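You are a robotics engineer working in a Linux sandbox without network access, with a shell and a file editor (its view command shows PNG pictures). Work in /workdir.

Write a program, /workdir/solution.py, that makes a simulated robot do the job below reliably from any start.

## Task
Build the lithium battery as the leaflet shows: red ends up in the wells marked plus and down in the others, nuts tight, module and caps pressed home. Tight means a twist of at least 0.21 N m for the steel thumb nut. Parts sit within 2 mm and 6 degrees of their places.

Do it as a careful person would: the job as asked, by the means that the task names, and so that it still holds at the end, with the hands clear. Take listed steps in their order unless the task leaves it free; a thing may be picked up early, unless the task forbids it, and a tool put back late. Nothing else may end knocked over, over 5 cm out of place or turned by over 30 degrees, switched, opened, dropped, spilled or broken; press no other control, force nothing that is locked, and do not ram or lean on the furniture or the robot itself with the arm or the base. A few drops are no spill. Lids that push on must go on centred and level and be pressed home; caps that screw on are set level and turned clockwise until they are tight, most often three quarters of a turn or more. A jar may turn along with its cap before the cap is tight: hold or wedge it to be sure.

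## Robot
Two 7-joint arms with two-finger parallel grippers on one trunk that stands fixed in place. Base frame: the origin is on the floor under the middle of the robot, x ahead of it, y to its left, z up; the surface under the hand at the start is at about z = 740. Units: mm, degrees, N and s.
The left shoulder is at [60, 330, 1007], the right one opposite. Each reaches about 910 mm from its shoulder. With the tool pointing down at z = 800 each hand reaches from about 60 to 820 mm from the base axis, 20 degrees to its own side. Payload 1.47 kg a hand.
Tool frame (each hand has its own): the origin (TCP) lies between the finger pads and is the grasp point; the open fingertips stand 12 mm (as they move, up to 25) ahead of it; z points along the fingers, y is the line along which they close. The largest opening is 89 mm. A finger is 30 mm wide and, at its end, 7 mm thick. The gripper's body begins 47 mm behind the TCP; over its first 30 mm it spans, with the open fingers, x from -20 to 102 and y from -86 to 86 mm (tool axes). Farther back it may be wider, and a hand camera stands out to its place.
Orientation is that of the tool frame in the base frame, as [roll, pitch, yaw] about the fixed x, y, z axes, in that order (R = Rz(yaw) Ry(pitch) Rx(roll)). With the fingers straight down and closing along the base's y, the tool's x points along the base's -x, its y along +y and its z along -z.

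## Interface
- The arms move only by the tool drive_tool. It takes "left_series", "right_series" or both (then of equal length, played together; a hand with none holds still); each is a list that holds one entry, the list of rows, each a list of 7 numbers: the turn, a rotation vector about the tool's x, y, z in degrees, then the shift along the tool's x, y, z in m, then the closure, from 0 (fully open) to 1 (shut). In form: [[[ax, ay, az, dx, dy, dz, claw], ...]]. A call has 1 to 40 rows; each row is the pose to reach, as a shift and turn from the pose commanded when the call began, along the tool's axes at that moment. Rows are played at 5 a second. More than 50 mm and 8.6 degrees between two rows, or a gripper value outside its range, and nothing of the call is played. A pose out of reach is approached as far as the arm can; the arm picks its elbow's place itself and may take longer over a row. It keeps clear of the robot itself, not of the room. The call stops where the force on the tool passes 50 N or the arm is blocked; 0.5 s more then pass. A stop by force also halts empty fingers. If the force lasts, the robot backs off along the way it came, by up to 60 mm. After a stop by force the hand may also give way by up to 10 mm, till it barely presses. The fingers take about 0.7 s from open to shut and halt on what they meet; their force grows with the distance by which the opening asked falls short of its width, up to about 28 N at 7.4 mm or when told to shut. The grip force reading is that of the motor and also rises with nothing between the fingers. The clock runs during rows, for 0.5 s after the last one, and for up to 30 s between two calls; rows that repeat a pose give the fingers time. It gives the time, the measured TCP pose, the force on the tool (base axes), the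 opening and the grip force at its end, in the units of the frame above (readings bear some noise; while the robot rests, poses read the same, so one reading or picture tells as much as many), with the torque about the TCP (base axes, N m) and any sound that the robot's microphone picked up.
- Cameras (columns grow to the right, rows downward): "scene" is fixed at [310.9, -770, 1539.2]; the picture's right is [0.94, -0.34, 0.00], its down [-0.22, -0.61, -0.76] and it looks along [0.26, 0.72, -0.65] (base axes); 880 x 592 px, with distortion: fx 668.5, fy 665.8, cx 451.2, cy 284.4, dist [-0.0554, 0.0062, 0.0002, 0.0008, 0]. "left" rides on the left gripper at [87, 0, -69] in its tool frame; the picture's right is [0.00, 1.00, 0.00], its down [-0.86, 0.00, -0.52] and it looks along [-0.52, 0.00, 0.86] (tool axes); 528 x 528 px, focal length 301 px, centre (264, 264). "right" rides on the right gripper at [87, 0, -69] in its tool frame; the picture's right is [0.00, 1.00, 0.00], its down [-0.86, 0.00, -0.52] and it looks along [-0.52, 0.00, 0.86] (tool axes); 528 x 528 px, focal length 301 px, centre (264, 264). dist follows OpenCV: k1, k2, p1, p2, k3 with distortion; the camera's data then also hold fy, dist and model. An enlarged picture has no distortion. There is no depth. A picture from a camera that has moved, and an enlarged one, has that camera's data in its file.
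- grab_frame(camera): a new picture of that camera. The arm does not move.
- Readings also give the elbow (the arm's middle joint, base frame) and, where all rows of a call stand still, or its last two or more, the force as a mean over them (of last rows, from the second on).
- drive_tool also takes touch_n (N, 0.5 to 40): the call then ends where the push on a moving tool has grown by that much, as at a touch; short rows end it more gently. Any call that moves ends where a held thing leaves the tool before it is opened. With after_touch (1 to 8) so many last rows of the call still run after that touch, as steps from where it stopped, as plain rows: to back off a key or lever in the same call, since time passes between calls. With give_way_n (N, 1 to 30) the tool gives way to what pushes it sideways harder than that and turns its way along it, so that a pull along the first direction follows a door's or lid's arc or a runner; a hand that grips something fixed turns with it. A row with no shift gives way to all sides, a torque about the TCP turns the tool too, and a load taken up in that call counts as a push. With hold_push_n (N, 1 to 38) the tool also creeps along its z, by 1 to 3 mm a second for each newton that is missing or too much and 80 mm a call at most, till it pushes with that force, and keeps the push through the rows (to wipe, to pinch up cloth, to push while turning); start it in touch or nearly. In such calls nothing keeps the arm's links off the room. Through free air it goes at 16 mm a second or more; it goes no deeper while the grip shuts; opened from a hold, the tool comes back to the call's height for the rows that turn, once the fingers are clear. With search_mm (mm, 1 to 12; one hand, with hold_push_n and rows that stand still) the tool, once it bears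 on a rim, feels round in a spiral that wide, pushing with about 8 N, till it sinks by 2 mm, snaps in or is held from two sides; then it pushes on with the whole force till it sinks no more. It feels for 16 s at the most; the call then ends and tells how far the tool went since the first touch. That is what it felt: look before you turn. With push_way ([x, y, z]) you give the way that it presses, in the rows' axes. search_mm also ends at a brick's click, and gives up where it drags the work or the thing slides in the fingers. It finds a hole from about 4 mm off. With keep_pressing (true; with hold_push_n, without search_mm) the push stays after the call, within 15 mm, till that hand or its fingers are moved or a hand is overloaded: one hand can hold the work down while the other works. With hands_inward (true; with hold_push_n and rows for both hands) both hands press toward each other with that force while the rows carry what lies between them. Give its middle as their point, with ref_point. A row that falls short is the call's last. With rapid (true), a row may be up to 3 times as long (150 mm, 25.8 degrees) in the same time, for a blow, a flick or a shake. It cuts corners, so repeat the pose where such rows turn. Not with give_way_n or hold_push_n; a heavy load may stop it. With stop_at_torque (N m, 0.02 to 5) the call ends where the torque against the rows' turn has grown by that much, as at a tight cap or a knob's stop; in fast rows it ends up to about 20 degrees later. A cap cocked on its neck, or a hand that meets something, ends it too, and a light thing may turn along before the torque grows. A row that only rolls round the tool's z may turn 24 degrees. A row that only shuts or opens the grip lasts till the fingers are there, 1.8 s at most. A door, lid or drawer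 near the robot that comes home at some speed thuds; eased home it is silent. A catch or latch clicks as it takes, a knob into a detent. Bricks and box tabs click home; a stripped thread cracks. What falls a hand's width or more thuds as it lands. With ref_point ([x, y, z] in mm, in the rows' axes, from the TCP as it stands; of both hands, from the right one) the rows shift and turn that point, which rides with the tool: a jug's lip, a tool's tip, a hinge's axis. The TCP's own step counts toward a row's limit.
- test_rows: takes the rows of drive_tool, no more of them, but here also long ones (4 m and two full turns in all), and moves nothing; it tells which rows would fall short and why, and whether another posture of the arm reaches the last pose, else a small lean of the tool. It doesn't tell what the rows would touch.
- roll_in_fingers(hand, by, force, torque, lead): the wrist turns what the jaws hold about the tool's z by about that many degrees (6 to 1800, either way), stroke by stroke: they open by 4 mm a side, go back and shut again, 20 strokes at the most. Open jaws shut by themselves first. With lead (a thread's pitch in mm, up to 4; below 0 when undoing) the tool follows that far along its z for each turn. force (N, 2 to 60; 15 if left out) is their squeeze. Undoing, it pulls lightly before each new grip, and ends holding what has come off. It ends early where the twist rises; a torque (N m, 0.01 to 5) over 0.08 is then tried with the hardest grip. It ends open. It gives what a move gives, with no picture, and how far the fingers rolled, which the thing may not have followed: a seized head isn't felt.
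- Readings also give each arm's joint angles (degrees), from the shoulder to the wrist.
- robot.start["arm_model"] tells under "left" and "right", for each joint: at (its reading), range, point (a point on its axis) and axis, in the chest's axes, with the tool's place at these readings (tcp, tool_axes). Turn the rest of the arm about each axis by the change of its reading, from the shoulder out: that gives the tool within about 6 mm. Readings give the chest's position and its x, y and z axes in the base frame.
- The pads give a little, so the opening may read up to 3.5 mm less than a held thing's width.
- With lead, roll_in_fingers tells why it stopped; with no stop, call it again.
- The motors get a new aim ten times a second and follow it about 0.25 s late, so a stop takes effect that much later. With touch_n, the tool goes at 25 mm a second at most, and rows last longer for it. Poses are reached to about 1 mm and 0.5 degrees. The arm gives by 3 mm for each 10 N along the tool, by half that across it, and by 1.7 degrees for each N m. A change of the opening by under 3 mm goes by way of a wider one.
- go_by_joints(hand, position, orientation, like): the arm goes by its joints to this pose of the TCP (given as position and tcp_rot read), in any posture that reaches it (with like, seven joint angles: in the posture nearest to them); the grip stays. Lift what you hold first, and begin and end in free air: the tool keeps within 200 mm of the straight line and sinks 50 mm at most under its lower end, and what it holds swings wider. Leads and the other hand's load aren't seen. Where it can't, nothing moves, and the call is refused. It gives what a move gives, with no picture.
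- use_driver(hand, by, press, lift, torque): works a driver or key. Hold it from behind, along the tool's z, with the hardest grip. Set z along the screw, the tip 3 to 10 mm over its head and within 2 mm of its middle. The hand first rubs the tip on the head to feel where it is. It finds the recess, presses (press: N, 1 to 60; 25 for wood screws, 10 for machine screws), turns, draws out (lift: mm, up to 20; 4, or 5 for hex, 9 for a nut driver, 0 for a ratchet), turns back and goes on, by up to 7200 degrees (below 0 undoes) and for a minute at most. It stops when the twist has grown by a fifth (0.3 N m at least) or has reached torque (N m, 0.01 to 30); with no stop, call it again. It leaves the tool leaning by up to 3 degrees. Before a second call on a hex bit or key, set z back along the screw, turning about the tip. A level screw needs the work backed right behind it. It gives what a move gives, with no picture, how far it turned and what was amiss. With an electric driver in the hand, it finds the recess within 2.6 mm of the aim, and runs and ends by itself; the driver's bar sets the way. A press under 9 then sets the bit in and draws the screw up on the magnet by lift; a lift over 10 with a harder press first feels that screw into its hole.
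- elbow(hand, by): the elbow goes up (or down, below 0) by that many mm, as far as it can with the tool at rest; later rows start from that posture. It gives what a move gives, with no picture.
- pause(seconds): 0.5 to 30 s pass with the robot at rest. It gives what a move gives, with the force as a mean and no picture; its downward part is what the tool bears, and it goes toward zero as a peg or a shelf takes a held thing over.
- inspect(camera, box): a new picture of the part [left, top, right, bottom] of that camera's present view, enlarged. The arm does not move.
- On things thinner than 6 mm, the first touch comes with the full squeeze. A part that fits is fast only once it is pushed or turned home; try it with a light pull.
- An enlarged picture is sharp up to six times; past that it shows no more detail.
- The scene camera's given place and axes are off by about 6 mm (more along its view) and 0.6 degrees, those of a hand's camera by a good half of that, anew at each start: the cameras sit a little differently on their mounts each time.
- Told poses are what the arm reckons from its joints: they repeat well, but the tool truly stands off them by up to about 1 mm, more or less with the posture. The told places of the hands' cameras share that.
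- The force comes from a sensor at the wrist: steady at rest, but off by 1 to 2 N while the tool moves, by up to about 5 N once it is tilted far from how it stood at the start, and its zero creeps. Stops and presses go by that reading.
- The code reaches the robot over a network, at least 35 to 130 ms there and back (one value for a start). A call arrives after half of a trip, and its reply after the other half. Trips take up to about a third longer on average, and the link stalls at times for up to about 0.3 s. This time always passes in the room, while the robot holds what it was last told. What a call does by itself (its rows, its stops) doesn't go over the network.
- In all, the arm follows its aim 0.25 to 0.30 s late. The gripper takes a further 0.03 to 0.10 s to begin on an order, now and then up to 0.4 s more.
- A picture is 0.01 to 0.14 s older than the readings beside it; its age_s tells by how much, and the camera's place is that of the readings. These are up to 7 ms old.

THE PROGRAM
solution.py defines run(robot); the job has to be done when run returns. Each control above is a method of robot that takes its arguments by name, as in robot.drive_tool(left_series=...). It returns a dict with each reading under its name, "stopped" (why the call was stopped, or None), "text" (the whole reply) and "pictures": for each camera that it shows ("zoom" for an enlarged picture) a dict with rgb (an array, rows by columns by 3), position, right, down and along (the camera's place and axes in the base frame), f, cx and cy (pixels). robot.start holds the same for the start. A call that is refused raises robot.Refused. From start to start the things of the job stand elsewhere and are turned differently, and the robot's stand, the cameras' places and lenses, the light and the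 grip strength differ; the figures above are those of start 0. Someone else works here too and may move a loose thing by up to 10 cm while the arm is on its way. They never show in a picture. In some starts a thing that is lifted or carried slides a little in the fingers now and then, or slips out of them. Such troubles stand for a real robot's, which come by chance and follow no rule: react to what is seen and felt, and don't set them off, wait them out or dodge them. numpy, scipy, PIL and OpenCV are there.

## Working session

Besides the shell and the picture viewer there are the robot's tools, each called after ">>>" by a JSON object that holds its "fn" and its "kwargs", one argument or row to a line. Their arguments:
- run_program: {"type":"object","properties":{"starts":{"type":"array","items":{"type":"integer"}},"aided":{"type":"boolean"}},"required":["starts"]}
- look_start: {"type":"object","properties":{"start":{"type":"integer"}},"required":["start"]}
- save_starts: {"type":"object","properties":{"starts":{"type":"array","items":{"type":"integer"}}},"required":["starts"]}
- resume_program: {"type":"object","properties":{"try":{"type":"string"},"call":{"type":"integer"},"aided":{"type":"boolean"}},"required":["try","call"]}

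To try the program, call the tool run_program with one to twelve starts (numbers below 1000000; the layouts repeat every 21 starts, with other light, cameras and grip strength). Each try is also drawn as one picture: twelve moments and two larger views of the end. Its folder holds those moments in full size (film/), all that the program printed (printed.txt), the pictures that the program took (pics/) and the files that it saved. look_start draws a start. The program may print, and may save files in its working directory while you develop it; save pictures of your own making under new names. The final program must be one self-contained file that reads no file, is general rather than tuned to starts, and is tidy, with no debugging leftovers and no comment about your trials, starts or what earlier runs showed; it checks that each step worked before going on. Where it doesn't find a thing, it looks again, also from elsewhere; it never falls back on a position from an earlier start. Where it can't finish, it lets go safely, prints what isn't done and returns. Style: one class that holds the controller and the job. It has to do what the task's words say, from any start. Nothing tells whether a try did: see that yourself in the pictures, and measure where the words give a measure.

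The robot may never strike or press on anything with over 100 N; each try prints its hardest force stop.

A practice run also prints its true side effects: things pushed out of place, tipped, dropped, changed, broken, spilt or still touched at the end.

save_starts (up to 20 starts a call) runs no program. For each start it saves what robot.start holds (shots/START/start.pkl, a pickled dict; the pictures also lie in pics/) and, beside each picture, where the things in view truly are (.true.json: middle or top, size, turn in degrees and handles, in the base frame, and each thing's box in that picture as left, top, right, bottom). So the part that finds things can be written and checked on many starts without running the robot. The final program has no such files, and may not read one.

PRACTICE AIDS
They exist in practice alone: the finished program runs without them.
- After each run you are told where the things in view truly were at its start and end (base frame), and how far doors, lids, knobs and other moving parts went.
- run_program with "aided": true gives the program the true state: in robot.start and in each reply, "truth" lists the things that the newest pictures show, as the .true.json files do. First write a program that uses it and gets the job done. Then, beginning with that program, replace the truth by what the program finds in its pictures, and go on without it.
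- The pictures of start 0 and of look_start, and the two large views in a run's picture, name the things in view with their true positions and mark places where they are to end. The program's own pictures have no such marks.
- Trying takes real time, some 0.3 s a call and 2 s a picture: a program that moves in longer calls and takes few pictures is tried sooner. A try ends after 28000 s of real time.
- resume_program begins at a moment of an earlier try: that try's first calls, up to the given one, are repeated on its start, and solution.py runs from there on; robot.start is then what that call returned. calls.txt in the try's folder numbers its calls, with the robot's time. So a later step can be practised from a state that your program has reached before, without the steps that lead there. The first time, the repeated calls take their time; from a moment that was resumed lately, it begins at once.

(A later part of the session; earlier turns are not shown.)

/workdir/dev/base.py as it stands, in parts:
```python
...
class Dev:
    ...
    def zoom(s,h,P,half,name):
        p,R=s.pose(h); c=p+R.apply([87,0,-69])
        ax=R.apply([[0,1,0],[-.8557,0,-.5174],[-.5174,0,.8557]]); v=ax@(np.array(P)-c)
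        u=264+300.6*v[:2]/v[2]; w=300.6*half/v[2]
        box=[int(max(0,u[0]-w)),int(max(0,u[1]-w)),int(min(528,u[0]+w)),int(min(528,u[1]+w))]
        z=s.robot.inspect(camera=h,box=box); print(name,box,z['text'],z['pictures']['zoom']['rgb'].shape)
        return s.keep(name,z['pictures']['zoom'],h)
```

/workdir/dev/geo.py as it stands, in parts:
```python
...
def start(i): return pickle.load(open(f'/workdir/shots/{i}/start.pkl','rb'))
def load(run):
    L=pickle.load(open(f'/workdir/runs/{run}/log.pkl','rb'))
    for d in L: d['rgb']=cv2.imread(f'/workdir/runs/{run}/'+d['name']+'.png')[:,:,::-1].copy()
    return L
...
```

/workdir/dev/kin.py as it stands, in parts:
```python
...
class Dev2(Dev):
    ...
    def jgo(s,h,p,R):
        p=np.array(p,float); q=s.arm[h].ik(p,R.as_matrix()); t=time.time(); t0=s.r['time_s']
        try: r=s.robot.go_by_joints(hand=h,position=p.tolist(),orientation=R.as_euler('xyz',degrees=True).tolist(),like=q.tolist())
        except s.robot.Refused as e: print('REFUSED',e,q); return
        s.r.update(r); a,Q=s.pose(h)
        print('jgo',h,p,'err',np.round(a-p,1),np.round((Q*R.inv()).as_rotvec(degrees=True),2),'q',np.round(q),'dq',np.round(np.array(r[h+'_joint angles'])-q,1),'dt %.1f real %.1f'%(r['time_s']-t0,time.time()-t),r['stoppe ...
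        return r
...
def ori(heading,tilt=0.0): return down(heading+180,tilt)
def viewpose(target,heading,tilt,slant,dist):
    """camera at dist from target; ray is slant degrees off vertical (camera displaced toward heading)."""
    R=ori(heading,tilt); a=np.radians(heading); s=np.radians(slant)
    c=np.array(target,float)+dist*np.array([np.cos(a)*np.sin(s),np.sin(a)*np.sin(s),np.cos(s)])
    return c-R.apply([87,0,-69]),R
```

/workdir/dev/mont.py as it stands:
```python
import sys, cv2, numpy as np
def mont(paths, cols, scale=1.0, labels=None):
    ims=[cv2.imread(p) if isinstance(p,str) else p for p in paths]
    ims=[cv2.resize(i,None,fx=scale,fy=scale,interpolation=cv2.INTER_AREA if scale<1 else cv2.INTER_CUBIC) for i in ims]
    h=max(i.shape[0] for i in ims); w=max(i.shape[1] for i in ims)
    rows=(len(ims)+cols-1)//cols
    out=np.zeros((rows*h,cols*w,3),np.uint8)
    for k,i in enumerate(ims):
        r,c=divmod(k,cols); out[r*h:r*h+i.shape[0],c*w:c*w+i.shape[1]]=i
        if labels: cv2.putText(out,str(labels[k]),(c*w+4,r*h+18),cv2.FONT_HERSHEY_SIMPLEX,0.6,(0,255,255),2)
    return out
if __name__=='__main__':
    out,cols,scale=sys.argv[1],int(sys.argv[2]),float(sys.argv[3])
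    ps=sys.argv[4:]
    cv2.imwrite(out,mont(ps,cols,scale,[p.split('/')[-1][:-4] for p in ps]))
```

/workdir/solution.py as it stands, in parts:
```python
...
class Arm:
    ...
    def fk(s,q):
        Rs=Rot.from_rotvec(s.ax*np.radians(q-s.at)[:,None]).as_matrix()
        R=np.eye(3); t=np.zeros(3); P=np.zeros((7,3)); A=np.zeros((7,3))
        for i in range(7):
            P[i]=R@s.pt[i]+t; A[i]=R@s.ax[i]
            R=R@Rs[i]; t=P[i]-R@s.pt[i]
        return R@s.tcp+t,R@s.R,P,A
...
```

>>> {"fn": "run_program", "kwargs": {
  "starts": [17,7],
  "aided": true
}}

```text
start 17: the program ran to its end; ended at 16 s after 9 calls; force stops 0; side effects: none; picture: runs/008_start17/film.png
truly, at the start (base frame, mm): lithium cell middle [488.0, 390.0, 756.0], turned -2.0 degrees; lithium cell middle [685.0, 363.0, 775.0], turned 48.0 degrees; lithium cell middle [515.0, 162.0, 786.0], turned 25.0 degrees; lithium cell middle [581.0, 286.0, 786.0], turned -166.0 degrees; lithium cell middle [581.0, 224.0, 786.0], turned -137.0 degrees; lithium cell middle [581.0, 162.0, 786.0], turned 51.0 degrees; lithium cell middle [680.0, 306.0, 786.0], turned 102.0 degrees; lithium cell middle [647.0, 224.0, 786.0], turned 44.0 degrees; lithium cell middle [647.0, 162.0, 786.0], turned -51.0 degrees; lithium cell middle [574.0, 342.0, 775.0], turned 94.0 degrees; lithium cell middle [713.0, 224.0, 786.0], turned -3.0 degrees; lithium cell middle [455.0, 174.0, 786.0], turned 57.0 degrees; cell divider middle [620.0, -239.0, 784.0], turned 0.0 degrees; contact lid middle [497.0, -36.0, 765.0], turned -77.0 degrees; steel thumb nut middle [795.0, -128.0, 751.0], turned -73.0 degrees; steel thumb nut middle [496.0, -433.0, 751.0], turned 20.0 degrees
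truly, at the end (base frame, mm): lithium cell middle [488.0, 390.0, 756.0], turned -2.0 degrees; lithium cell middle [685.0, 363.0, 775.0], turned 48.0 degrees; lithium cell middle [515.0, 162.0, 786.0], turned 25.0 degrees; lithium cell middle [581.0, 286.0, 786.0], turned -166.0 degrees; lithium cell middle [581.0, 224.0, 786.0], turned -137.0 degrees; lithium cell middle [581.0, 162.0, 786.0], turned 51.0 degrees; lithium cell middle [680.0, 306.0, 786.0], turned 102.0 degrees; lithium cell middle [647.0, 224.0, 786.0], turned 44.0 degrees; lithium cell middle [647.0, 162.0, 786.0], turned -51.0 degrees; lithium cell middle [574.0, 342.0, 775.0], turned 94.0 degrees; lithium cell middle [713.0, 224.0, 786.0], turned -3.0 degrees; lithium cell middle [455.0, 174.0, 786.0], turned 57.0 degrees; cell divider middle [620.0, -239.0, 784.0], turned 0.0 degrees; contact lid middle [497.0, -36.0, 765.0], turned -77.0 degrees; steel thumb nut middle [496.0, -433.0, 751.0], turned 20.0 degrees; balancer module middle [649.0, -463.0, 753.0], turned -6.0 degrees
jgo left [ 400.  330. 1050.] err [0.2 0.4 0. ] [-0.1  0.1 -0.1] q [ -0. -27.   0. 129.   0.  78.  90.] dq [ 1.6  0.1 -1.4 -0.2 -0.6  0.1  0.5] dt 5.3 real 4.5 
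jgo right [ 560.96 -400.    976.05] err [-0.4 -0.5  0.3] [0.17 0.2  0.2 ] q [ -8. -10.   0. 139.  12.  21. -19.] dq [ 3.2 -0.1 -3.3 -0.2 -1.   0.3  0.5] dt 3.1 real 3.6 
{'name': 'steel thumb nut', 'centre': [496.0, -433.0, 751.0], 'size': [28.0, 28.0, 22.0], 'yaw': 20.0, 'tilt': 0, 'foot_top_z': [740.0, 762.0]}
jgo right [ 456.96 -433.    867.05] err [ 0.  -0.2  0.4] [-0.   0.1  0.1] q [ -8. -12.   0. 159.  57.   5. -64.] dq [-2.2 -0.1  2.1 -0.1  0.4  0.5 -0.3] dt 1.8 real 1.1 
P0_0 [231, 230, 296, 295] 8.12 times; it has an f, cx and cy of its own (528, 528, 3)
jgo right [ 496.   -343.81  829.84] err [-0.1 -0.4  0.1] [0.2 0.1 0.3] q [ -2.   6.   0. 135.   0.  39. -92.] dq [-5.9  0.1  5.8 -0.1 -0.8  0.1  0.2] dt 1.9 real 1.7 
P0_1 [230, 333, 296, 399] 8.00 times; it has an f, cx and cy of its own (528, 528, 3)
jgo right [ 496.   -522.19  829.84] err [ 0.1  0.2 -0.4] [ 0.2 -0.   0. ] q [-24.  13.   0. 126.   0.  42.  66.] dq [ 1.5  0.1 -1.6 -0.1  0.7  0.1 -0.6] dt 3.9 real 2.2 
P0_2 [230, 333, 297, 399] 7.88 times; it has an f, cx and cy of its own (528, 528, 3)

start 7: the program ran to its end; ended at 18 s after 11 calls; force stops 0; side effects: none; picture: runs/008_start7/film.png
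truly, at the start (base frame, mm): lithium cell middle [481.0, 291.0, 775.0], turned -61.0 degrees; lithium cell middle [457.0, 214.0, 786.0], turned -55.0 degrees; lithium cell middle [515.0, 112.0, 786.0], turned 25.0 degrees; lithium cell middle [581.0, 236.0, 786.0], turned -166.0 degrees; lithium cell middle [697.0, 327.0, 775.0], turned -24.0 degrees; lithium cell middle [581.0, 112.0, 786.0], turned 51.0 degrees; lithium cell middle [623.0, 334.0, 775.0], turned -108.0 degrees; lithium cell middle [647.0, 174.0, 786.0], turned 44.0 degrees; lithium cell middle [647.0, 112.0, 786.0], turned -51.0 degrees; lithium cell middle [802.0, 165.0, 775.0], turned 22.0 degrees; lithium cell middle [713.0, 174.0, 786.0], turned -3.0 degrees; lithium cell middle [775.0, 239.0, 786.0], turned 5.0 degrees; cell divider middle [620.0, -289.0, 784.0], turned 0.0 degrees; contact lid middle [525.0, -89.0, 765.0], turned -90.0 degrees; steel thumb nut middle [773.0, -291.0, 762.0], turned -162.0 degrees; steel thumb nut middle [672.0, -478.0, 751.0], turned 2.0 degrees
truly, at the end (base frame, mm): lithium cell middle [481.0, 291.0, 775.0], turned -61.0 degrees; lithium cell middle [457.0, 214.0, 786.0], turned -55.0 degrees; lithium cell middle [515.0, 112.0, 786.0], turned 25.0 degrees; lithium cell middle [581.0, 236.0, 786.0], turned -166.0 degrees; lithium cell middle [697.0, 327.0, 775.0], turned -24.0 degrees; lithium cell middle [581.0, 112.0, 786.0], turned 51.0 degrees; lithium cell middle [623.0, 334.0, 775.0], turned -108.0 degrees; lithium cell middle [647.0, 174.0, 786.0], turned 44.0 degrees; lithium cell middle [647.0, 112.0, 786.0], turned -51.0 degrees; lithium cell middle [802.0, 165.0, 775.0], turned 22.0 degrees; lithium cell middle [713.0, 174.0, 786.0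], turned -3.0 degrees; lithium cell middle [775.0, 239.0, 786.0], turned 5.0 degrees; cell divider middle [620.0, -289.0, 784.0], turned 0.0 degrees; contact lid middle [525.0, -89.0, 765.0], turned -90.0 degrees; steel thumb nut middle [773.0, -291.0, 762.0], turned -162.0 degrees; steel thumb nut middle [672.0, -478.0, 751.0], turned 2.0 degrees
jgo left [ 400.  330. 1050.] err [152.  -37.3  35.9] [ -2.94   0.53 104.26] q [ -0. -27.   0. 129.   0.  78.  90.] dq [ 109.9  -11.3  -78.4  -35.3  -36.9   13.6 -224.2] dt 2.4 real 1.7 stopped (left hand): the arm was blocked (forearm on something outside); the commanded pose is now the measured one
jgo right [ 560.96 -400.    976.05] err [ 0.2 -0.6  0.2] [ 0.17 -0.1  -0.2 ] q [ -8. -10.   0. 139.  12.  21. -18.] dq [ 0.9  0.1 -0.9 -0.1 -0.  -0.   0.1] dt 3.1 real 2.0 
{'name': 'steel thumb nut', 'centre': [672.0, -478.0, 751.0], 'size': [28.0, 28.0, 22.0], 'yaw': 2.0, 'tilt': 0, 'foot_top_z': [740.0, 762.0]}
jgo right [ 632.96 -478.    867.05] err [ 0.6  0.4 -0.1] [ 0.09 -0.1   0.05] q [-13.  17.   0. 124.  38.  11. -48.] dq [ 0.6  0.1 -0.5 -0.2  1.1  0.1 -1. ] dt 1.5 real 0.9 
P0_0 [232, 231, 297, 297] 8.00 times; it has an f, cx and cy of its own (528, 528, 3)
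jgo right [ 672.   -388.81  829.84] err [ 0.6  0.3 -0.1] [ 0.   0.1 -0. ] q [ -5.  36.   0.  89.   0.  54. -95.] dq [-0.6  0.2  0.8 -0.2 -0.6  0.2  0.4] dt 1.8 real 1.1 
P0_1 [230, 333, 296, 400] 7.88 times; it has an f, cx and cy of its own (528, 528, 3)
jgo right [ 672.   -567.19  829.84] err [0.1 0.3 0.1] [ 0.2 -0.1  0.2] q [-21.  45.   0.  75.   0.  61.  69.] dq [ 0.9 -0.  -1.3  0.1  1.3 -0.1 -0.9] dt 4.0 real 2.4 
P0_2 [230, 332, 297, 398] 7.88 times; it has an f, cx and cy of its own (528, 528, 3)
jgo right [ 584.18 -427.3   813.92] err [-0.1 -0.2  0.3] [ 0.07 -0.27  0.2 ] q [ -11.   23.    0.  113.    0.   44. -161.] dq [-3.3 -0.1  3.4  0.3 -1.8 -0.4  1. ] dt 5.3 real 3.0 
P0_3 [229, 361, 297, 430] 7.65 times; it has an f, cx and cy of its own (528, 528, 3)
```

```bash
cd /workdir && python3 - <<'E'
import sys,pickle; sys.path.insert(0,'.')
from solution import *
for i in list(range(23))+[42]:
    st=pickle.load(open(f'shots/{i}/start.pkl','rb'))
    print(i,st['left_position'],st['left_joint angles'],st['left_elbow'],'|',st['right_joint angles'][2],st['right_elbow'][1], round(st['pictures']['left']['f']),round(st['pictures']['right']['f']))
st=pickle.load(open(f'shots/7/start.pkl','rb'))
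A=Arm(st['arm_model']['left'],np.array([0,0,1007.]))
print(A.fk(A.at)[2]); q=np.array([0,-27,0,129,0,78,90])+np.array([ 109.9,-11.3,-78.4,-35.3,-36.9,13.6,-224.2]); print(q,A.fk(q)[2])
E
python3 dev/mont.py view/a.png 3 0.75 runs/008_start7/P0_{0,1,2}.png runs/004_start0/{nut_a,nut_b,cap_r}.png
```

```text
0 [419.2, 196.3, 1029.8] [94.5, -40.7, -55.8, 123.0, -32.8, 84.0, -129.7] [116.0, 494.9, 1248.0] | -1.2 -318.0 301 301
1 [409.8, 215.1, 1082.4] [71.0, -30.2, -39.9, 118.4, -18.8, 85.9, -143.4] [55.0, 447.0, 1281.0] | -20.5 -400.0 301 301
2 [434.5, 159.5, 1022.3] [39.7, -13.2, -13.7, 121.3, -3.3, 71.6, -152.7] [54.8, 350.9, 1303.9] | -48.0 -460.9 301 301
3 [431.3, 167.0, 1035.4] [51.6, -15.8, -24.6, 120.4, -6.8, 74.0, -150.4] [56.0, 370.2, 1302.1] | -39.0 -411.1 301 301
4 [430.4, 170.6, 1077.2] [52.4, -16.4, -24.8, 114.0, -6.9, 81.0, -150.4] [54.9, 373.1, 1302.2] | -36.0 -403.0 301 301
5 [461.1, 269.0, 1010.4] [90.2, -41.9, -63.0, 121.7, -36.9, 82.2, -139.7] [107.1, 507.9, 1240.9] | -37.4 -395.0 301 301
6 [417.5, 200.4, 1066.1] [38.0, -20.0, -15.0, 119.9, -5.2, 79.5, -155.2] [27.1, 373.2, 1300.2] | 91.0 -442.0 301 301
7 [566.3, 287.9, 1065.2] [118.3, -45.0, -80.4, 90.9, -44.7, 96.2, -144.1] [200.9, 483.1, 1220.1] | -48.4 -428.1 301 301
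8 [365.0, 141.9, 1089.2] [44.5, -23.5, -10.0, 119.4, -4.0, 83.8, -144.3] [17.0, 385.0, 1295.9] | -34.9 -363.9 301 301
9 [400.0, 233.2, 1055.2] [69.4, -34.7, -40.3, 125.1, -21.7, 83.2, -142.7] [44.9, 467.0, 1271.1] | -51.7 -482.9 301 301
10 [432.9, 163.7, 1051.6] [39.9, -14.2, -14.0, 117.4, -3.5, 76.4, -152.8] [51.0, 354.0, 1304.0] | -20.3 -411.1 301 301
11 [406.4, 221.1, 1037.5] [70.2, -32.2, -41.6, 126.5, -20.9, 79.4, -142.6] [51.2, 457.0, 1275.9] | -15.8 -377.9 301 301
12 [420.2, 194.5, 1024.4] [72.0, -26.1, -43.0, 125.2, -18.1, 75.2, -143.0] [65.1, 430.9, 1287.0] | -36.7 -385.0 301 301
13 [407.6, 219.0, 1097.6] [85.1, -37.9, -46.5, 115.5, -26.5, 92.2, -135.8] [84.9, 484.1, 1259.9] | -0.1 -315.0 301 301
14 [417.6, 199.9, 1058.1] [71.7, -27.3, -41.3, 120.6, -17.8, 81.0, -143.3] [62.1, 434.9, 1285.1] | -20.3 -401.1 301 301
15 [447.2, 222.9, 1005.9] [77.7, -26.1, -53.2, 124.5, -21.6, 73.0, -145.9] [80.0, 436.9, 1284.1] | -13.5 -333.1 301 301
16 [421.1, 192.9, 1040.3] [72.1, -25.8, -42.2, 122.5, -17.4, 77.7, -143.3] [65.2, 429.1, 1288.0] | -52.4 -480.9 301 301
17 [416.0, 202.6, 1014.0] [71.7, -27.9, -43.4, 127.8, -19.7, 74.2, -142.6] [62.1, 439.9, 1284.1] | -20.0 -401.1 301 301
18 [563.3, 336.5, 1035.0] [110.5, -47.7, -79.8, 96.6, -46.9, 93.1, -147.8] [182.0, 509.0, 1211.1] | -25.4 -429.8 301 301
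19 [426.2, 181.9, 1059.8] [72.8, -23.3, -41.8, 118.0, -15.5, 80.1, -143.7] [70.2, 417.0, 1292.0] | -84.3 -494.1 301 301
20 [430.3, 316.1, 1017.3] [44.5, -26.3, -35.5, 128.9, -15.6, 73.6, -163.5] [16.2, 416.0, 1289.2] | 10.7 -290.1 301 301
21 [454.4, 281.1, 1018.4] [88.3, -44.4, -60.9, 121.9, -37.8, 84.7, -139.7] [99.8, 518.0, 1233.8] | -36.7 -373.1 301 301
22 [426.0, 180.9, 1061.0] [73.0, -23.1, -41.8, 117.6, -15.4, 80.4, -143.7] [70.2, 415.7, 1292.0] | -50.5 -486.2 301 301
42 [420.0, 196.7, 1035.4] [71.7, -26.5, -42.2, 123.8, -18.1, 77.0, -143.2] [63.0, 432.0, 1287.1] | -37.2 -395.9 301 301
[[  60.   330.  1007. ]
 [  60.   330.  1007. ]
 [ 158.2  512.4 1214.2]
 [ 200.8  482.4 1220.4]
 [ 504.3  331.3 1312.1]
 [ 504.3  331.3 1312.1]
 [ 566.1  287.2 1215. ]]
[ 109.9  -38.3  -78.4   93.7  -36.9   91.6 -134.2] [[  60.    330.   1007.  ]
 [  60.    330.   1007.  ]
 [ 121.84  500.75 1236.92]
 [ 167.32  475.43 1243.48]
 [ 479.82  340.54 1330.11]
 [ 479.82  340.54 1330.11]
 [ 547.93  297.86 1236.66]]
```

View /workdir/view/a.png

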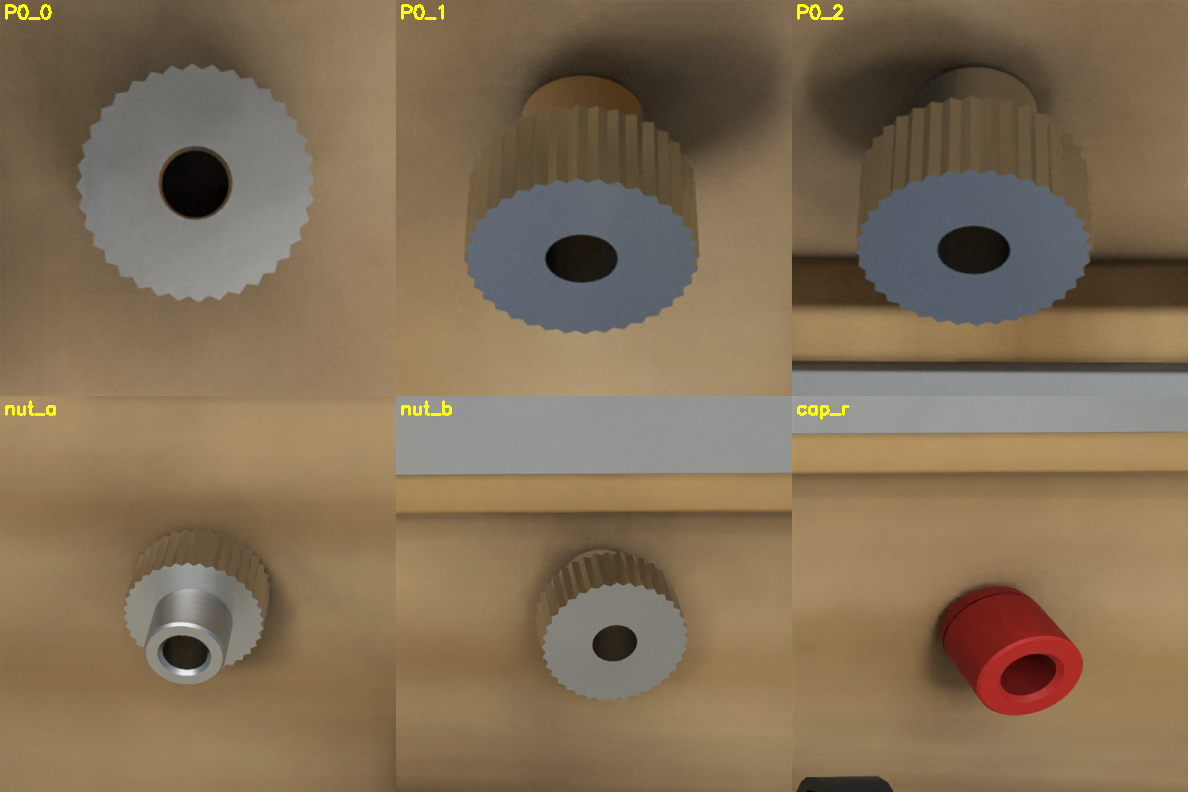

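```bash
cd /workdir
cat > dev/p6.py <<'E'
def run(robot):
    d=Dev2(robot); h='right'
    for hand in ('right','left'):
        A=d.arm[hand]; q=np.array(d.r[hand+'_joint angles'])
        if hand=='left':
            q[0]+=20; q[6]+=30; p,R=A.fk(q)[:2]
            r=robot.go_by_joints(hand=hand,position=p.tolist(),orientation=Rot.from_matrix(R).as_euler('xyz',degrees=True).tolist(),like=q.tolist()); d.r.update(r); print(r['stopped'],r['left_joint angles'],r['time_s'])
        d.jgo(hand,[380,A.side*270,1080],ori(0,31))
    T=robot.start['truth']; div=[t for t in T if 'divider' in t['name']][0]['centre']
    if div[:2]==[620,-239]:
        for nm,c,half in (('M',[649,-463,753],45),('K',[553,-455,750],25)):
            for k,(hd,tilt,slant,dist) in enumerate([(0,31,0,220),(90,0,50,230),(-90,0,50,230),(0,0,50,230)]):
                d.jgo(h,*viewpose(c,hd,tilt,slant,dist)); d.zoom(h,c,half,f'{nm}_{k}')
E
cat dev/base.py dev/kin.py dev/p6.py > solution.py
```

```text
(no output)
```

>>> {"fn": "run_program", "kwargs": {
  "starts": [17,7,18,6,19,5],
  "aided": true
}}

```text
start 17: the program ran to its end; ended at 30 s after 19 calls; force stops 0; side effects: none; picture: runs/009_start17/film.png
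truly, at the start (base frame, mm): lithium cell middle [488.0, 390.0, 756.0], turned -2.0 degrees; lithium cell middle [685.0, 363.0, 775.0], turned 48.0 degrees; lithium cell middle [515.0, 162.0, 786.0], turned 25.0 degrees; lithium cell middle [581.0, 286.0, 786.0], turned -166.0 degrees; lithium cell middle [581.0, 224.0, 786.0], turned -137.0 degrees; lithium cell middle [581.0, 162.0, 786.0], turned 51.0 degrees; lithium cell middle [680.0, 306.0, 786.0], turned 102.0 degrees; lithium cell middle [647.0, 224.0, 786.0], turned 44.0 degrees; lithium cell middle [647.0, 162.0, 786.0], turned -51.0 degrees; lithium cell middle [574.0, 342.0, 775.0], turned 94.0 degrees; lithium cell middle [713.0, 224.0, 786.0], turned -3.0 degrees; lithium cell middle [455.0, 174.0, 786.0], turned 57.0 degrees; cell divider middle [620.0, -239.0, 784.0], turned 0.0 degrees; contact lid middle [497.0, -36.0, 765.0], turned -77.0 degrees; steel thumb nut middle [795.0, -128.0, 751.0], turned -73.0 degrees; steel thumb nut middle [496.0, -433.0, 751.0], turned 20.0 degrees
truly, at the end (base frame, mm): lithium cell middle [488.0, 390.0, 756.0], turned -2.0 degrees; lithium cell middle [685.0, 363.0, 775.0], turned 48.0 degrees; lithium cell middle [515.0, 162.0, 786.0], turned 25.0 degrees; lithium cell middle [581.0, 286.0, 786.0], turned -166.0 degrees; lithium cell middle [581.0, 224.0, 786.0], turned -137.0 degrees; lithium cell middle [581.0, 162.0, 786.0], turned 51.0 degrees; lithium cell middle [680.0, 306.0, 786.0], turned 102.0 degrees; lithium cell middle [647.0, 224.0, 786.0], turned 44.0 degrees; lithium cell middle [647.0, 162.0, 786.0], turned -51.0 degrees; lithium cell middle [574.0, 342.0, 775.0], turned 94.0 degrees; lithium cell middle [713.0, 224.0, 786.0],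 turned -3.0 degrees; lithium cell middle [455.0, 174.0, 786.0], turned 57.0 degrees; cell divider middle [620.0, -239.0, 784.0], turned 0.0 degrees; contact lid middle [497.0, -36.0, 765.0], turned -77.0 degrees; steel thumb nut middle [795.0, -128.0, 751.0], turned -73.0 degrees; steel thumb nut middle [496.0, -433.0, 751.0], turned 20.0 degrees
80.] err [-0.4 -0.2 -0.3] [-0.09 -0.1  -0.05] q [ 15. -56.   0. 152. -10.  54.  19.] dq [-1.3 -0.2  1.1  0.2  1.3 -0.2 -0.9] dt 3.9 real 3.2 
None [89.0, -26.6, -41.3, 127.8, -18.2, 73.7, -113.7] 5.3
jgo left [ 380.  270. 1080.] err [ -2.4 -89.8 -24.7] [ 20.44   7.59 -69.8 ] q [ 15. -56.   0. 152. -10.  54.  19.] dq [ 31.5  13.9 -17.5 -10.1  -3.    7.1 -56.4] dt 2.8 real 3.3 stopped (left hand): the arm was blocked; the commanded pose is now the measured one
jgo right [ 609.96 -463.    869.05] err [0.1 0.2 0.3] [ 0.34 -0.2   0.21] q [-11.  13.   0. 129.  40.   9. -49.] dq [ 1.8  0.  -1.8 -0.2  2.5  0.5 -2.2] dt 2.7 real 1.7 
M_0 [204, 202, 326, 325] 4.29 times; it has an f, cx and cy of its own (528, 528, 3)
jgo right [ 649.   -373.81  831.84] err [0.5 0.2 0.4] [-0.1  0.  -0. ] q [ -4.  31.   0.  97.   0.  52. -94.] dq [-1.   0.1  1.1 -0.1 -0.9  0.   0.7] dt 1.7 real 1.3 
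M_1 [201, 304, 325, 428] 4.26 times; it has an f, cx and cy of its own (528, 528, 3)
jgo right [ 649.   -552.19  831.84] err [ 0.3  0.1 -0.2] [ 0.2 -0.1  0.2] q [-21.  39.   0.  84.   0.  57.  69.] dq [ 1.   0.  -1.3 -0.1  1.3 -0.1 -0.9] dt 3.9 real 2.9 
M_2 [201, 303, 326, 428] 4.22 times; it has an f, cx and cy of its own (528, 528, 3)
jgo right [ 738.19 -463.    831.84] err [-0.1 -0.5 -0.1] [-0.1  0.1  0.2] q [-11.  54.   0.  58.   0.  68. -11.] dq [-0.3  0.1  0.6 -0.2 -0.6  0.1  0. ] dt 2.4 real 2.1 
M_3 [200, 304, 324, 428] 4.26 times; it has an f, cx and cy of its own (528, 528, 3)
jgo right [ 513.96 -455.    866.05] err [-0.7 -0.3 -0.1] [-0.09 -0.1  -0.05] q [-11.  -1.   0. 147.  56.   7. -65.] dq [-0.7 -0.   0.8  0.   0.7 -0.1 -0.7] dt 2.7 real 1.7 
K_0 [229, 228, 297, 296] 7.76 times; it has an f, cx and cy of its own (528, 528, 3)
jgo right [ 553.   -365.81  828.84] err [0.5 0.1 0.2] [ 0.1 -0.1  0.2] q [ -4.  16.   0. 122.   0.  43. -94.] dq [-1.2 -0.   1.3  0.  -0.4 -0.1  0.1] dt 2.0 real 1.1 
K_1 [228, 332, 297, 401] 7.65 times; it has an f, cx and cy of its own (528, 528, 3)
jgo right [ 553.   -544.19  828.84] err [ 0.  -0.5 -0. ] [ 0.1 -0.1 -0.2] q [-23.  23.   0. 111.   0.  46.  67.] dq [ 2.2  0.  -2.4 -0.   1.5 -0.1 -0.9] dt 3.9 real 2.2 
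K_2 [230, 332, 299, 401] 7.65 times; it has an f, cx and cy of its own (528, 528, 3)
jgo right [ 642.19 -455.    828.84] err [ 0.6 -0.3  0.4] [-0.   0.1  0.2] q [-12.  33.   0.  95.   0.  52. -12.] dq [-0.1  0.1  0.1 -0.4 -0.2  0.3 -0.1] dt 2.4 real 1.5 
K_3 [228, 332, 297, 400] 7.65 times; it has an f, cx and cy of its own (528, 528, 3)

start 7: the program ran to its end; ended at 8 s after 3 calls; force stops 0; side effects: none; picture: runs/009_start7/film.png
truly, at the start (base frame, mm): lithium cell middle [481.0, 291.0, 775.0], turned -61.0 degrees; lithium cell middle [457.0, 214.0, 786.0], turned -55.0 degrees; lithium cell middle [515.0, 112.0, 786.0], turned 25.0 degrees; lithium cell middle [581.0, 236.0, 786.0], turned -166.0 degrees; lithium cell middle [697.0, 327.0, 775.0], turned -24.0 degrees; lithium cell middle [581.0, 112.0, 786.0], turned 51.0 degrees; lithium cell middle [623.0, 334.0, 775.0], turned -108.0 degrees; lithium cell middle [647.0, 174.0, 786.0], turned 44.0 degrees; lithium cell middle [647.0, 112.0, 786.0], turned -51.0 degrees; lithium cell middle [802.0, 165.0, 775.0], turned 22.0 degrees; lithium cell middle [713.0, 174.0, 786.0], turned -3.0 degrees; lithium cell middle [775.0, 239.0, 786.0], turned 5.0 degrees; cell divider middle [620.0, -289.0, 784.0], turned 0.0 degrees; contact lid middle [525.0, -89.0, 765.0], turned -90.0 degrees; steel thumb nut middle [773.0, -291.0, 762.0], turned -162.0 degrees; steel thumb nut middle [672.0, -478.0, 751.0], turned 2.0 degrees
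truly, at the end (base frame, mm): lithium cell middle [481.0, 291.0, 775.0], turned -61.0 degrees; lithium cell middle [457.0, 214.0, 786.0], turned -55.0 degrees; lithium cell middle [515.0, 112.0, 786.0], turned 25.0 degrees; lithium cell middle [581.0, 236.0, 786.0], turned -166.0 degrees; lithium cell middle [697.0, 327.0, 775.0], turned -24.0 degrees; lithium cell middle [581.0, 112.0, 786.0], turned 51.0 degrees; lithium cell middle [623.0, 334.0, 775.0], turned -108.0 degrees; lithium cell middle [647.0, 174.0, 786.0], turned 44.0 degrees; lithium cell middle [647.0, 112.0, 786.0], turned -51.0 degrees; lithium cell middle [802.0, 165.0, 775.0], turned 22.0 degrees; lithium cell middle [713.0, 174.0, 786.0], turned -3.0 degrees; lithium cell middle [775.0, 239.0, 786.0], turned 5.0 degrees; cell divider middle [620.0, -289.0, 784.0], turned 0.0 degrees; contact lid middle [525.0, -89.0, 765.0], turned -90.0 degrees; steel thumb nut middle [773.0, -291.0, 762.0], turned -162.0 degrees; steel thumb nut middle [672.0, -478.0, 751.0], turned 2.0 degrees
jgo right [ 380. -270. 1080.] err [-0.1  0.3  0.5] [ 0.09 -0.   -0.05] q [ 15. -56.   0. 152. -10.  54.  19.] dq [-0.4 -0.1  0.3 -0.   0.5  0.  -0.3] dt 3.9 real 2.4 
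None [138.3, -43.9, -81.4, 90.7, -43.7, 95.8, -114.7] 5.2
jgo left [ 380.  270. 1080.] err [  99.1 -105.9   43.8] [  33.67   -3.11 -123.85] q [ 15. -56.   0. 152. -10.  54.  19.] dq [ 91.1   9.2 -59.  -45.1 -24.9  29.9 -99. ] dt 2.4 real 2.7 stopped (left hand): the arm was blocked (forearm on something outside); the commanded pose is now the measured one

start 18: the program ran to its end; ended at 10 s after 3 calls; force stops 0; side effects: none; picture: runs/009_start18/film.png
truly, at the start (base frame, mm): lithium cell middle [316.0, 285.0, 775.0], turned -1.0 degrees; lithium cell middle [699.0, 98.0, 775.0], turned -78.0 degrees; lithium cell middle [415.0, 212.0, 786.0], turned 25.0 degrees; lithium cell middle [481.0, 336.0, 786.0], turned -166.0 degrees; lithium cell middle [699.0, 157.0, 775.0], turned 24.0 degrees; lithium cell middle [481.0, 212.0, 786.0], turned 51.0 degrees; lithium cell middle [445.0, 400.0, 775.0], turned 46.0 degrees; lithium cell middle [547.0, 274.0, 786.0], turned 44.0 degrees; lithium cell middle [547.0, 212.0, 786.0], turned -51.0 degrees; lithium cell middle [737.0, 300.0, 756.0], turned 91.0 degrees; lithium cell middle [613.0, 274.0, 786.0], turned -3.0 degrees; lithium cell middle [475.0, 149.0, 786.0], turned -59.0 degrees; cell divider middle [520.0, -189.0, 784.0], turned 0.0 degrees; contact lid middle [357.0, 11.0, 765.0], turned -91.0 degrees; steel thumb nut middle [515.0, -366.0, 754.0], turned -179.0 degrees; steel thumb nut middle [708.0, -190.0, 751.0], turned 25.0 degrees
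truly, at the end (base frame, mm): lithium cell middle [699.0, 98.0, 775.0], turned -78.0 degrees; lithium cell middle [415.0, 212.0, 786.0], turned 25.0 degrees; lithium cell middle [481.0, 336.0, 786.0], turned -166.0 degrees; lithium cell middle [699.0, 157.0, 775.0], turned 24.0 degrees; lithium cell middle [481.0, 212.0, 786.0], turned 51.0 degrees; lithium cell middle [445.0, 400.0, 775.0], turned 46.0 degrees; lithium cell middle [547.0, 274.0, 786.0], turned 44.0 degrees; lithium cell middle [547.0, 212.0, 786.0], turned -51.0 degrees; lithium cell middle [737.0, 300.0, 756.0], turned 91.0 degrees; lithium cell middle [613.0, 274.0, 786.0], turned -3.0 degrees; lithium cell middle [475.0, 149.0, 786.0], turned -59.0 degrees; cell divider middle [520.0, -189.0, 784.0], turned 0.0 degrees; contact lid middle [357.0, 11.0, 765.0], turned -91.0 degrees; steel thumb nut middle [515.0, -366.0, 754.0], turned -179.0 degrees; steel thumb nut middle [708.0, -190.0, 751.0], turned 25.0 degrees; balancer module middle [606.0, -248.0, 766.0], turned 98.0 degrees
jgo right [ 380. -270. 1080.] err [ 0.  -0.4  0.4] [-0.17  0.1  -0.1 ] q [ 15. -56.   0. 152. -10.  54.  19.] dq [-1.   0.   0.7 -0.1  0.8  0.  -0.7] dt 3.9 real 3.0 
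None [129.8, -46.6, -80.2, 97.1, -46.1, 92.1, -118.6] 6.0
jgo left [ 380.  270. 1080.] err [-0.3 -0.2  1. ] [-0.  -0.  -0.1] q [ 15. -56.   0. 152. -10.  54.  19.] dq [-0.6 -0.1  0.4 -0.   0.7  0.1 -0.6] dt 4.3 real 3.9

start 6: the program ran to its end; ended at 9 s after 3 calls; force stops 0; side effects: none; picture: runs/009_start6/film.png
truly, at the start (base frame, mm): lithium cell middle [589.0, 331.0, 775.0], turned -7.0 degrees; lithium cell middle [551.0, 319.0, 756.0], turned 180.0 degrees; lithium cell middle [365.0, 112.0, 786.0], turned 25.0 degrees; lithium cell middle [431.0, 236.0, 786.0], turned -166.0 degrees; lithium cell middle [676.0, 111.0, 756.0], turned -91.0 degrees; lithium cell middle [431.0, 112.0, 786.0], turned 51.0 degrees; lithium cell middle [351.0, 303.0, 775.0], turned 33.0 degrees; lithium cell middle [497.0, 174.0, 786.0], turned 44.0 degrees; lithium cell middle [497.0, 112.0, 786.0], turned -51.0 degrees; lithium cell middle [446.0, 314.0, 775.0], turned 37.0 degrees; lithium cell middle [563.0, 174.0, 786.0], turned -3.0 degrees; lithium cell middle [623.0, 163.0, 786.0], turned -84.0 degrees; cell divider middle [470.0, -289.0, 784.0], turned 0.0 degrees; contact lid middle [375.0, -89.0, 765.0], turned -90.0 degrees; steel thumb nut middle [273.0, -236.0, 754.0], turned 91.0 degrees; steel thumb nut middle [625.0, -235.0, 762.0], turned -38.0 degrees
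truly, at the end (base frame, mm): lithium cell middle [589.0, 331.0, 775.0], turned -7.0 degrees; lithium cell middle [551.0, 319.0, 756.0], turned 180.0 degrees; lithium cell middle [365.0, 112.0, 786.0], turned 25.0 degrees; lithium cell middle [431.0, 236.0, 786.0], turned -166.0 degrees; lithium cell middle [676.0, 111.0, 756.0], turned -91.0 degrees; lithium cell middle [431.0, 112.0, 786.0], turned 51.0 degrees; lithium cell middle [351.0, 303.0, 775.0], turned 33.0 degrees; lithium cell middle [497.0, 174.0, 786.0], turned 44.0 degrees; lithium cell middle [497.0, 112.0, 786.0], turned -51.0 degrees; lithium cell middle [446.0, 314.0, 775.0], turned 37.0 degrees; lithium cell middle [563.0, 174.0, 786.0], turned -3.0 degrees; lithium cell middle [623.0, 163.0, 786.0], turned -84.0 degrees; cell divider middle [470.0, -289.0, 784.0], turned 0.0 degrees; contact lid middle [375.0, -89.0, 765.0], turned -90.0 degrees; steel thumb nut middle [273.0, -236.0, 754.0], turned 91.0 degrees; steel thumb nut middle [625.0, -235.0, 762.0], turned -38.0 degrees
jgo right [ 380. -270. 1080.] err [ 0.  -0.2 -0.5] [0.09 0.1  0.15] q [ 15. -56.   0. 152. -10.  54.  19.] dq [-0.6  0.   0.3 -0.   0.7  0.  -0.8] dt 4.1 real 2.2 
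None [56.7, -19.9, -13.9, 119.9, -4.8, 79.4, -125.5] 5.6
jgo left [ 380.  270. 1080.] err [-0.2  0.1  0.3] [-0.  -0.2  0. ] q [ 15. -56.   0. 152. -10.  54.  19.] dq [-0.8 -0.3  0.5  0.2  0.7 -0.2 -0.6] dt 3.6 real 2.9

start 19: the program ran to its end; ended at 9 s after 3 calls; force stops 0; side effects: none; picture: runs/009_start19/film.png
truly, at the start (base frame, mm): lithium cell middle [642.0, 370.0, 775.0], turned -14.0 degrees; lithium cell middle [499.0, 379.0, 775.0], turned -85.0 degrees; lithium cell middle [465.0, 162.0, 786.0], turned 25.0 degrees; lithium cell middle [531.0, 286.0, 786.0], turned -166.0 degrees; lithium cell middle [760.0, 35.0, 775.0], turned -53.0 degrees; lithium cell middle [531.0, 162.0, 786.0], turned 51.0 degrees; lithium cell middle [797.0, 247.0, 756.0], turned 91.0 degrees; lithium cell middle [597.0, 224.0, 786.0], turned 44.0 degrees; lithium cell middle [597.0, 162.0, 786.0], turned -51.0 degrees; lithium cell middle [421.0, 278.0, 786.0], turned 78.0 degrees; lithium cell middle [663.0, 224.0, 786.0], turned -3.0 degrees; lithium cell middle [752.0, -44.0, 775.0], turned 148.0 degrees; cell divider middle [570.0, -239.0, 784.0], turned 0.0 degrees; contact lid middle [475.0, -39.0, 765.0], turned -90.0 degrees; steel thumb nut middle [700.0, -352.0, 762.0], turned -45.0 degrees; steel thumb nut middle [613.0, -426.0, 751.0], turned 104.0 degrees
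truly, at the end (base frame, mm): lithium cell middle [642.0, 370.0, 775.0], turned -14.0 degrees; lithium cell middle [499.0, 379.0, 775.0], turned -85.0 degrees; lithium cell middle [465.0, 162.0, 786.0], turned 25.0 degrees; lithium cell middle [531.0, 286.0, 786.0], turned -166.0 degrees; lithium cell middle [760.0, 35.0, 775.0], turned -53.0 degrees; lithium cell middle [531.0, 162.0, 786.0], turned 51.0 degrees; lithium cell middle [797.0, 247.0, 756.0], turned 91.0 degrees; lithium cell middle [597.0, 224.0, 786.0], turned 44.0 degrees; lithium cell middle [597.0, 162.0, 786.0], turned -51.0 degrees; lithium cell middle [421.0, 278.0, 786.0], turned 78.0 degrees; lithium cell middle [663.0, 224.0, 786.0], turned -3.0 degrees; lithium cell middle [752.0, -44.0, 775.0], turned 148.0 degrees; cell divider middle [570.0, -239.0, 784.0], turned 0.0 degrees; contact lid middle [475.0, -39.0, 765.0], turned -90.0 degrees; steel thumb nut middle [700.0, -352.0, 762.0], turned -45.0 degrees; steel thumb nut middle [613.0, -426.0, 751.0], turned 104.0 degrees
jgo right [ 380. -270. 1080.] err [ 0.   0.4 -0.7] [-0.26 -0.   -0.05] q [ 15. -56.   0. 152. -10.  54.  19.] dq [ 0.6  0.1 -0.2  0.1 -0.7  0.   0.7] dt 4.0 real 2.6 
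None [89.7, -22.2, -39.4, 118.1, -14.2, 79.8, -115.0] 5.4
jgo left [ 380.  270. 1080.] err [-0.2  0.  -0.4] [ 0.09  0.2  -0.25] q [ 15. -56.   0. 152. -10.  54.  19.] dq [-0.6  0.1  0.4 -0.   0.7  0.  -0.9] dt 3.5 real 2.9

start 5: the program ran to its end; ended at 9 s after 3 calls; force stops 0; side effects: none; picture: runs/009_start5/film.png
truly, at the start (base frame, mm): lithium cell middle [343.0, 179.0, 786.0], turned -90.0 degrees; lithium cell middle [323.0, -26.0, 775.0], turned 126.0 degrees; lithium cell middle [415.0, 162.0, 786.0], turned 25.0 degrees; lithium cell middle [481.0, 286.0, 786.0], turned -166.0 degrees; lithium cell middle [320.0, 286.0, 775.0], turned 59.0 degrees; lithium cell middle [481.0, 162.0, 786.0], turned 51.0 degrees; lithium cell middle [490.0, 367.0, 775.0], turned -42.0 degrees; lithium cell middle [547.0, 224.0, 786.0], turned 44.0 degrees; lithium cell middle [547.0, 162.0, 786.0], turned -51.0 degrees; lithium cell middle [613.0, 224.0, 786.0], turned -3.0 degrees; lithium cell middle [674.0, 363.0, 775.0], turned 2.0 degrees; cell divider middle [520.0, -239.0, 784.0], turned 0.0 degrees; contact lid middle [425.0, -39.0, 765.0], turned -90.0 degrees; steel thumb nut middle [465.0, -294.0, 762.0], turned 26.0 degrees; steel thumb nut middle [556.0, -416.0, 754.0], turned 179.0 degrees; balancer module middle [715.0, -122.0, 751.0], turned 53.0 degrees
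truly, at the end (base frame, mm): lithium cell middle [343.0, 179.0, 786.0], turned -90.0 degrees; lithium cell middle [323.0, -26.0, 775.0], turned 126.0 degrees; lithium cell middle [415.0, 162.0, 786.0], turned 25.0 degrees; lithium cell middle [481.0, 286.0, 786.0], turned -166.0 degrees; lithium cell middle [320.0, 286.0, 775.0], turned 59.0 degrees; lithium cell middle [481.0, 162.0, 786.0], turned 51.0 degrees; lithium cell middle [490.0, 367.0, 775.0], turned -42.0 degrees; lithium cell middle [547.0, 224.0, 786.0], turned 44.0 degrees; lithium cell middle [547.0, 162.0, 786.0], turned -51.0 degrees; lithium cell middle [738.0, 70.0, 756.0], turned 89.0 degrees; lithium cell middle [613.0, 224.0, 786.0], turned -3.0 degrees; lithium cell middle [674.0, 363.0, 775.0], turned 2.0 degrees; cell divider middle [520.0, -239.0, 784.0], turned 0.0 degrees; contact lid middle [425.0, -39.0, 765.0], turned -90.0 degrees; steel thumb nut middle [465.0, -294.0, 762.0], turned 26.0 degrees; steel thumb nut middle [556.0, -416.0, 754.0], turned 179.0 degrees
jgo right [ 380. -270. 1080.] err [ 0.   0.2 -0.3] [-0.26  0.1  -0.05] q [ 15. -56.   0. 152. -10.  54.  19.] dq [-1.6  0.1  1.3 -0.1  1.4  0.  -1.1] dt 4.0 real 2.9 
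None [108.5, -39.4, -62.6, 121.8, -34.9, 80.9, -111.7] 5.6
jgo left [ 380.  270. 1080.] err [-0.1  0.2  0.2] [-0.  0.  0.] q [ 15. -56.   0. 152. -10.  54.  19.] dq [-0.5 -0.1  0.3  0.1  0.6 -0.1 -0.5] dt 3.3 real 3.6
```

```bash
cd /workdir; python3 dev/mont.py view/a.png 4 0.8 runs/009_start17/{M,K}_{0,1,2,3}.png
```

```text
(no output)
```

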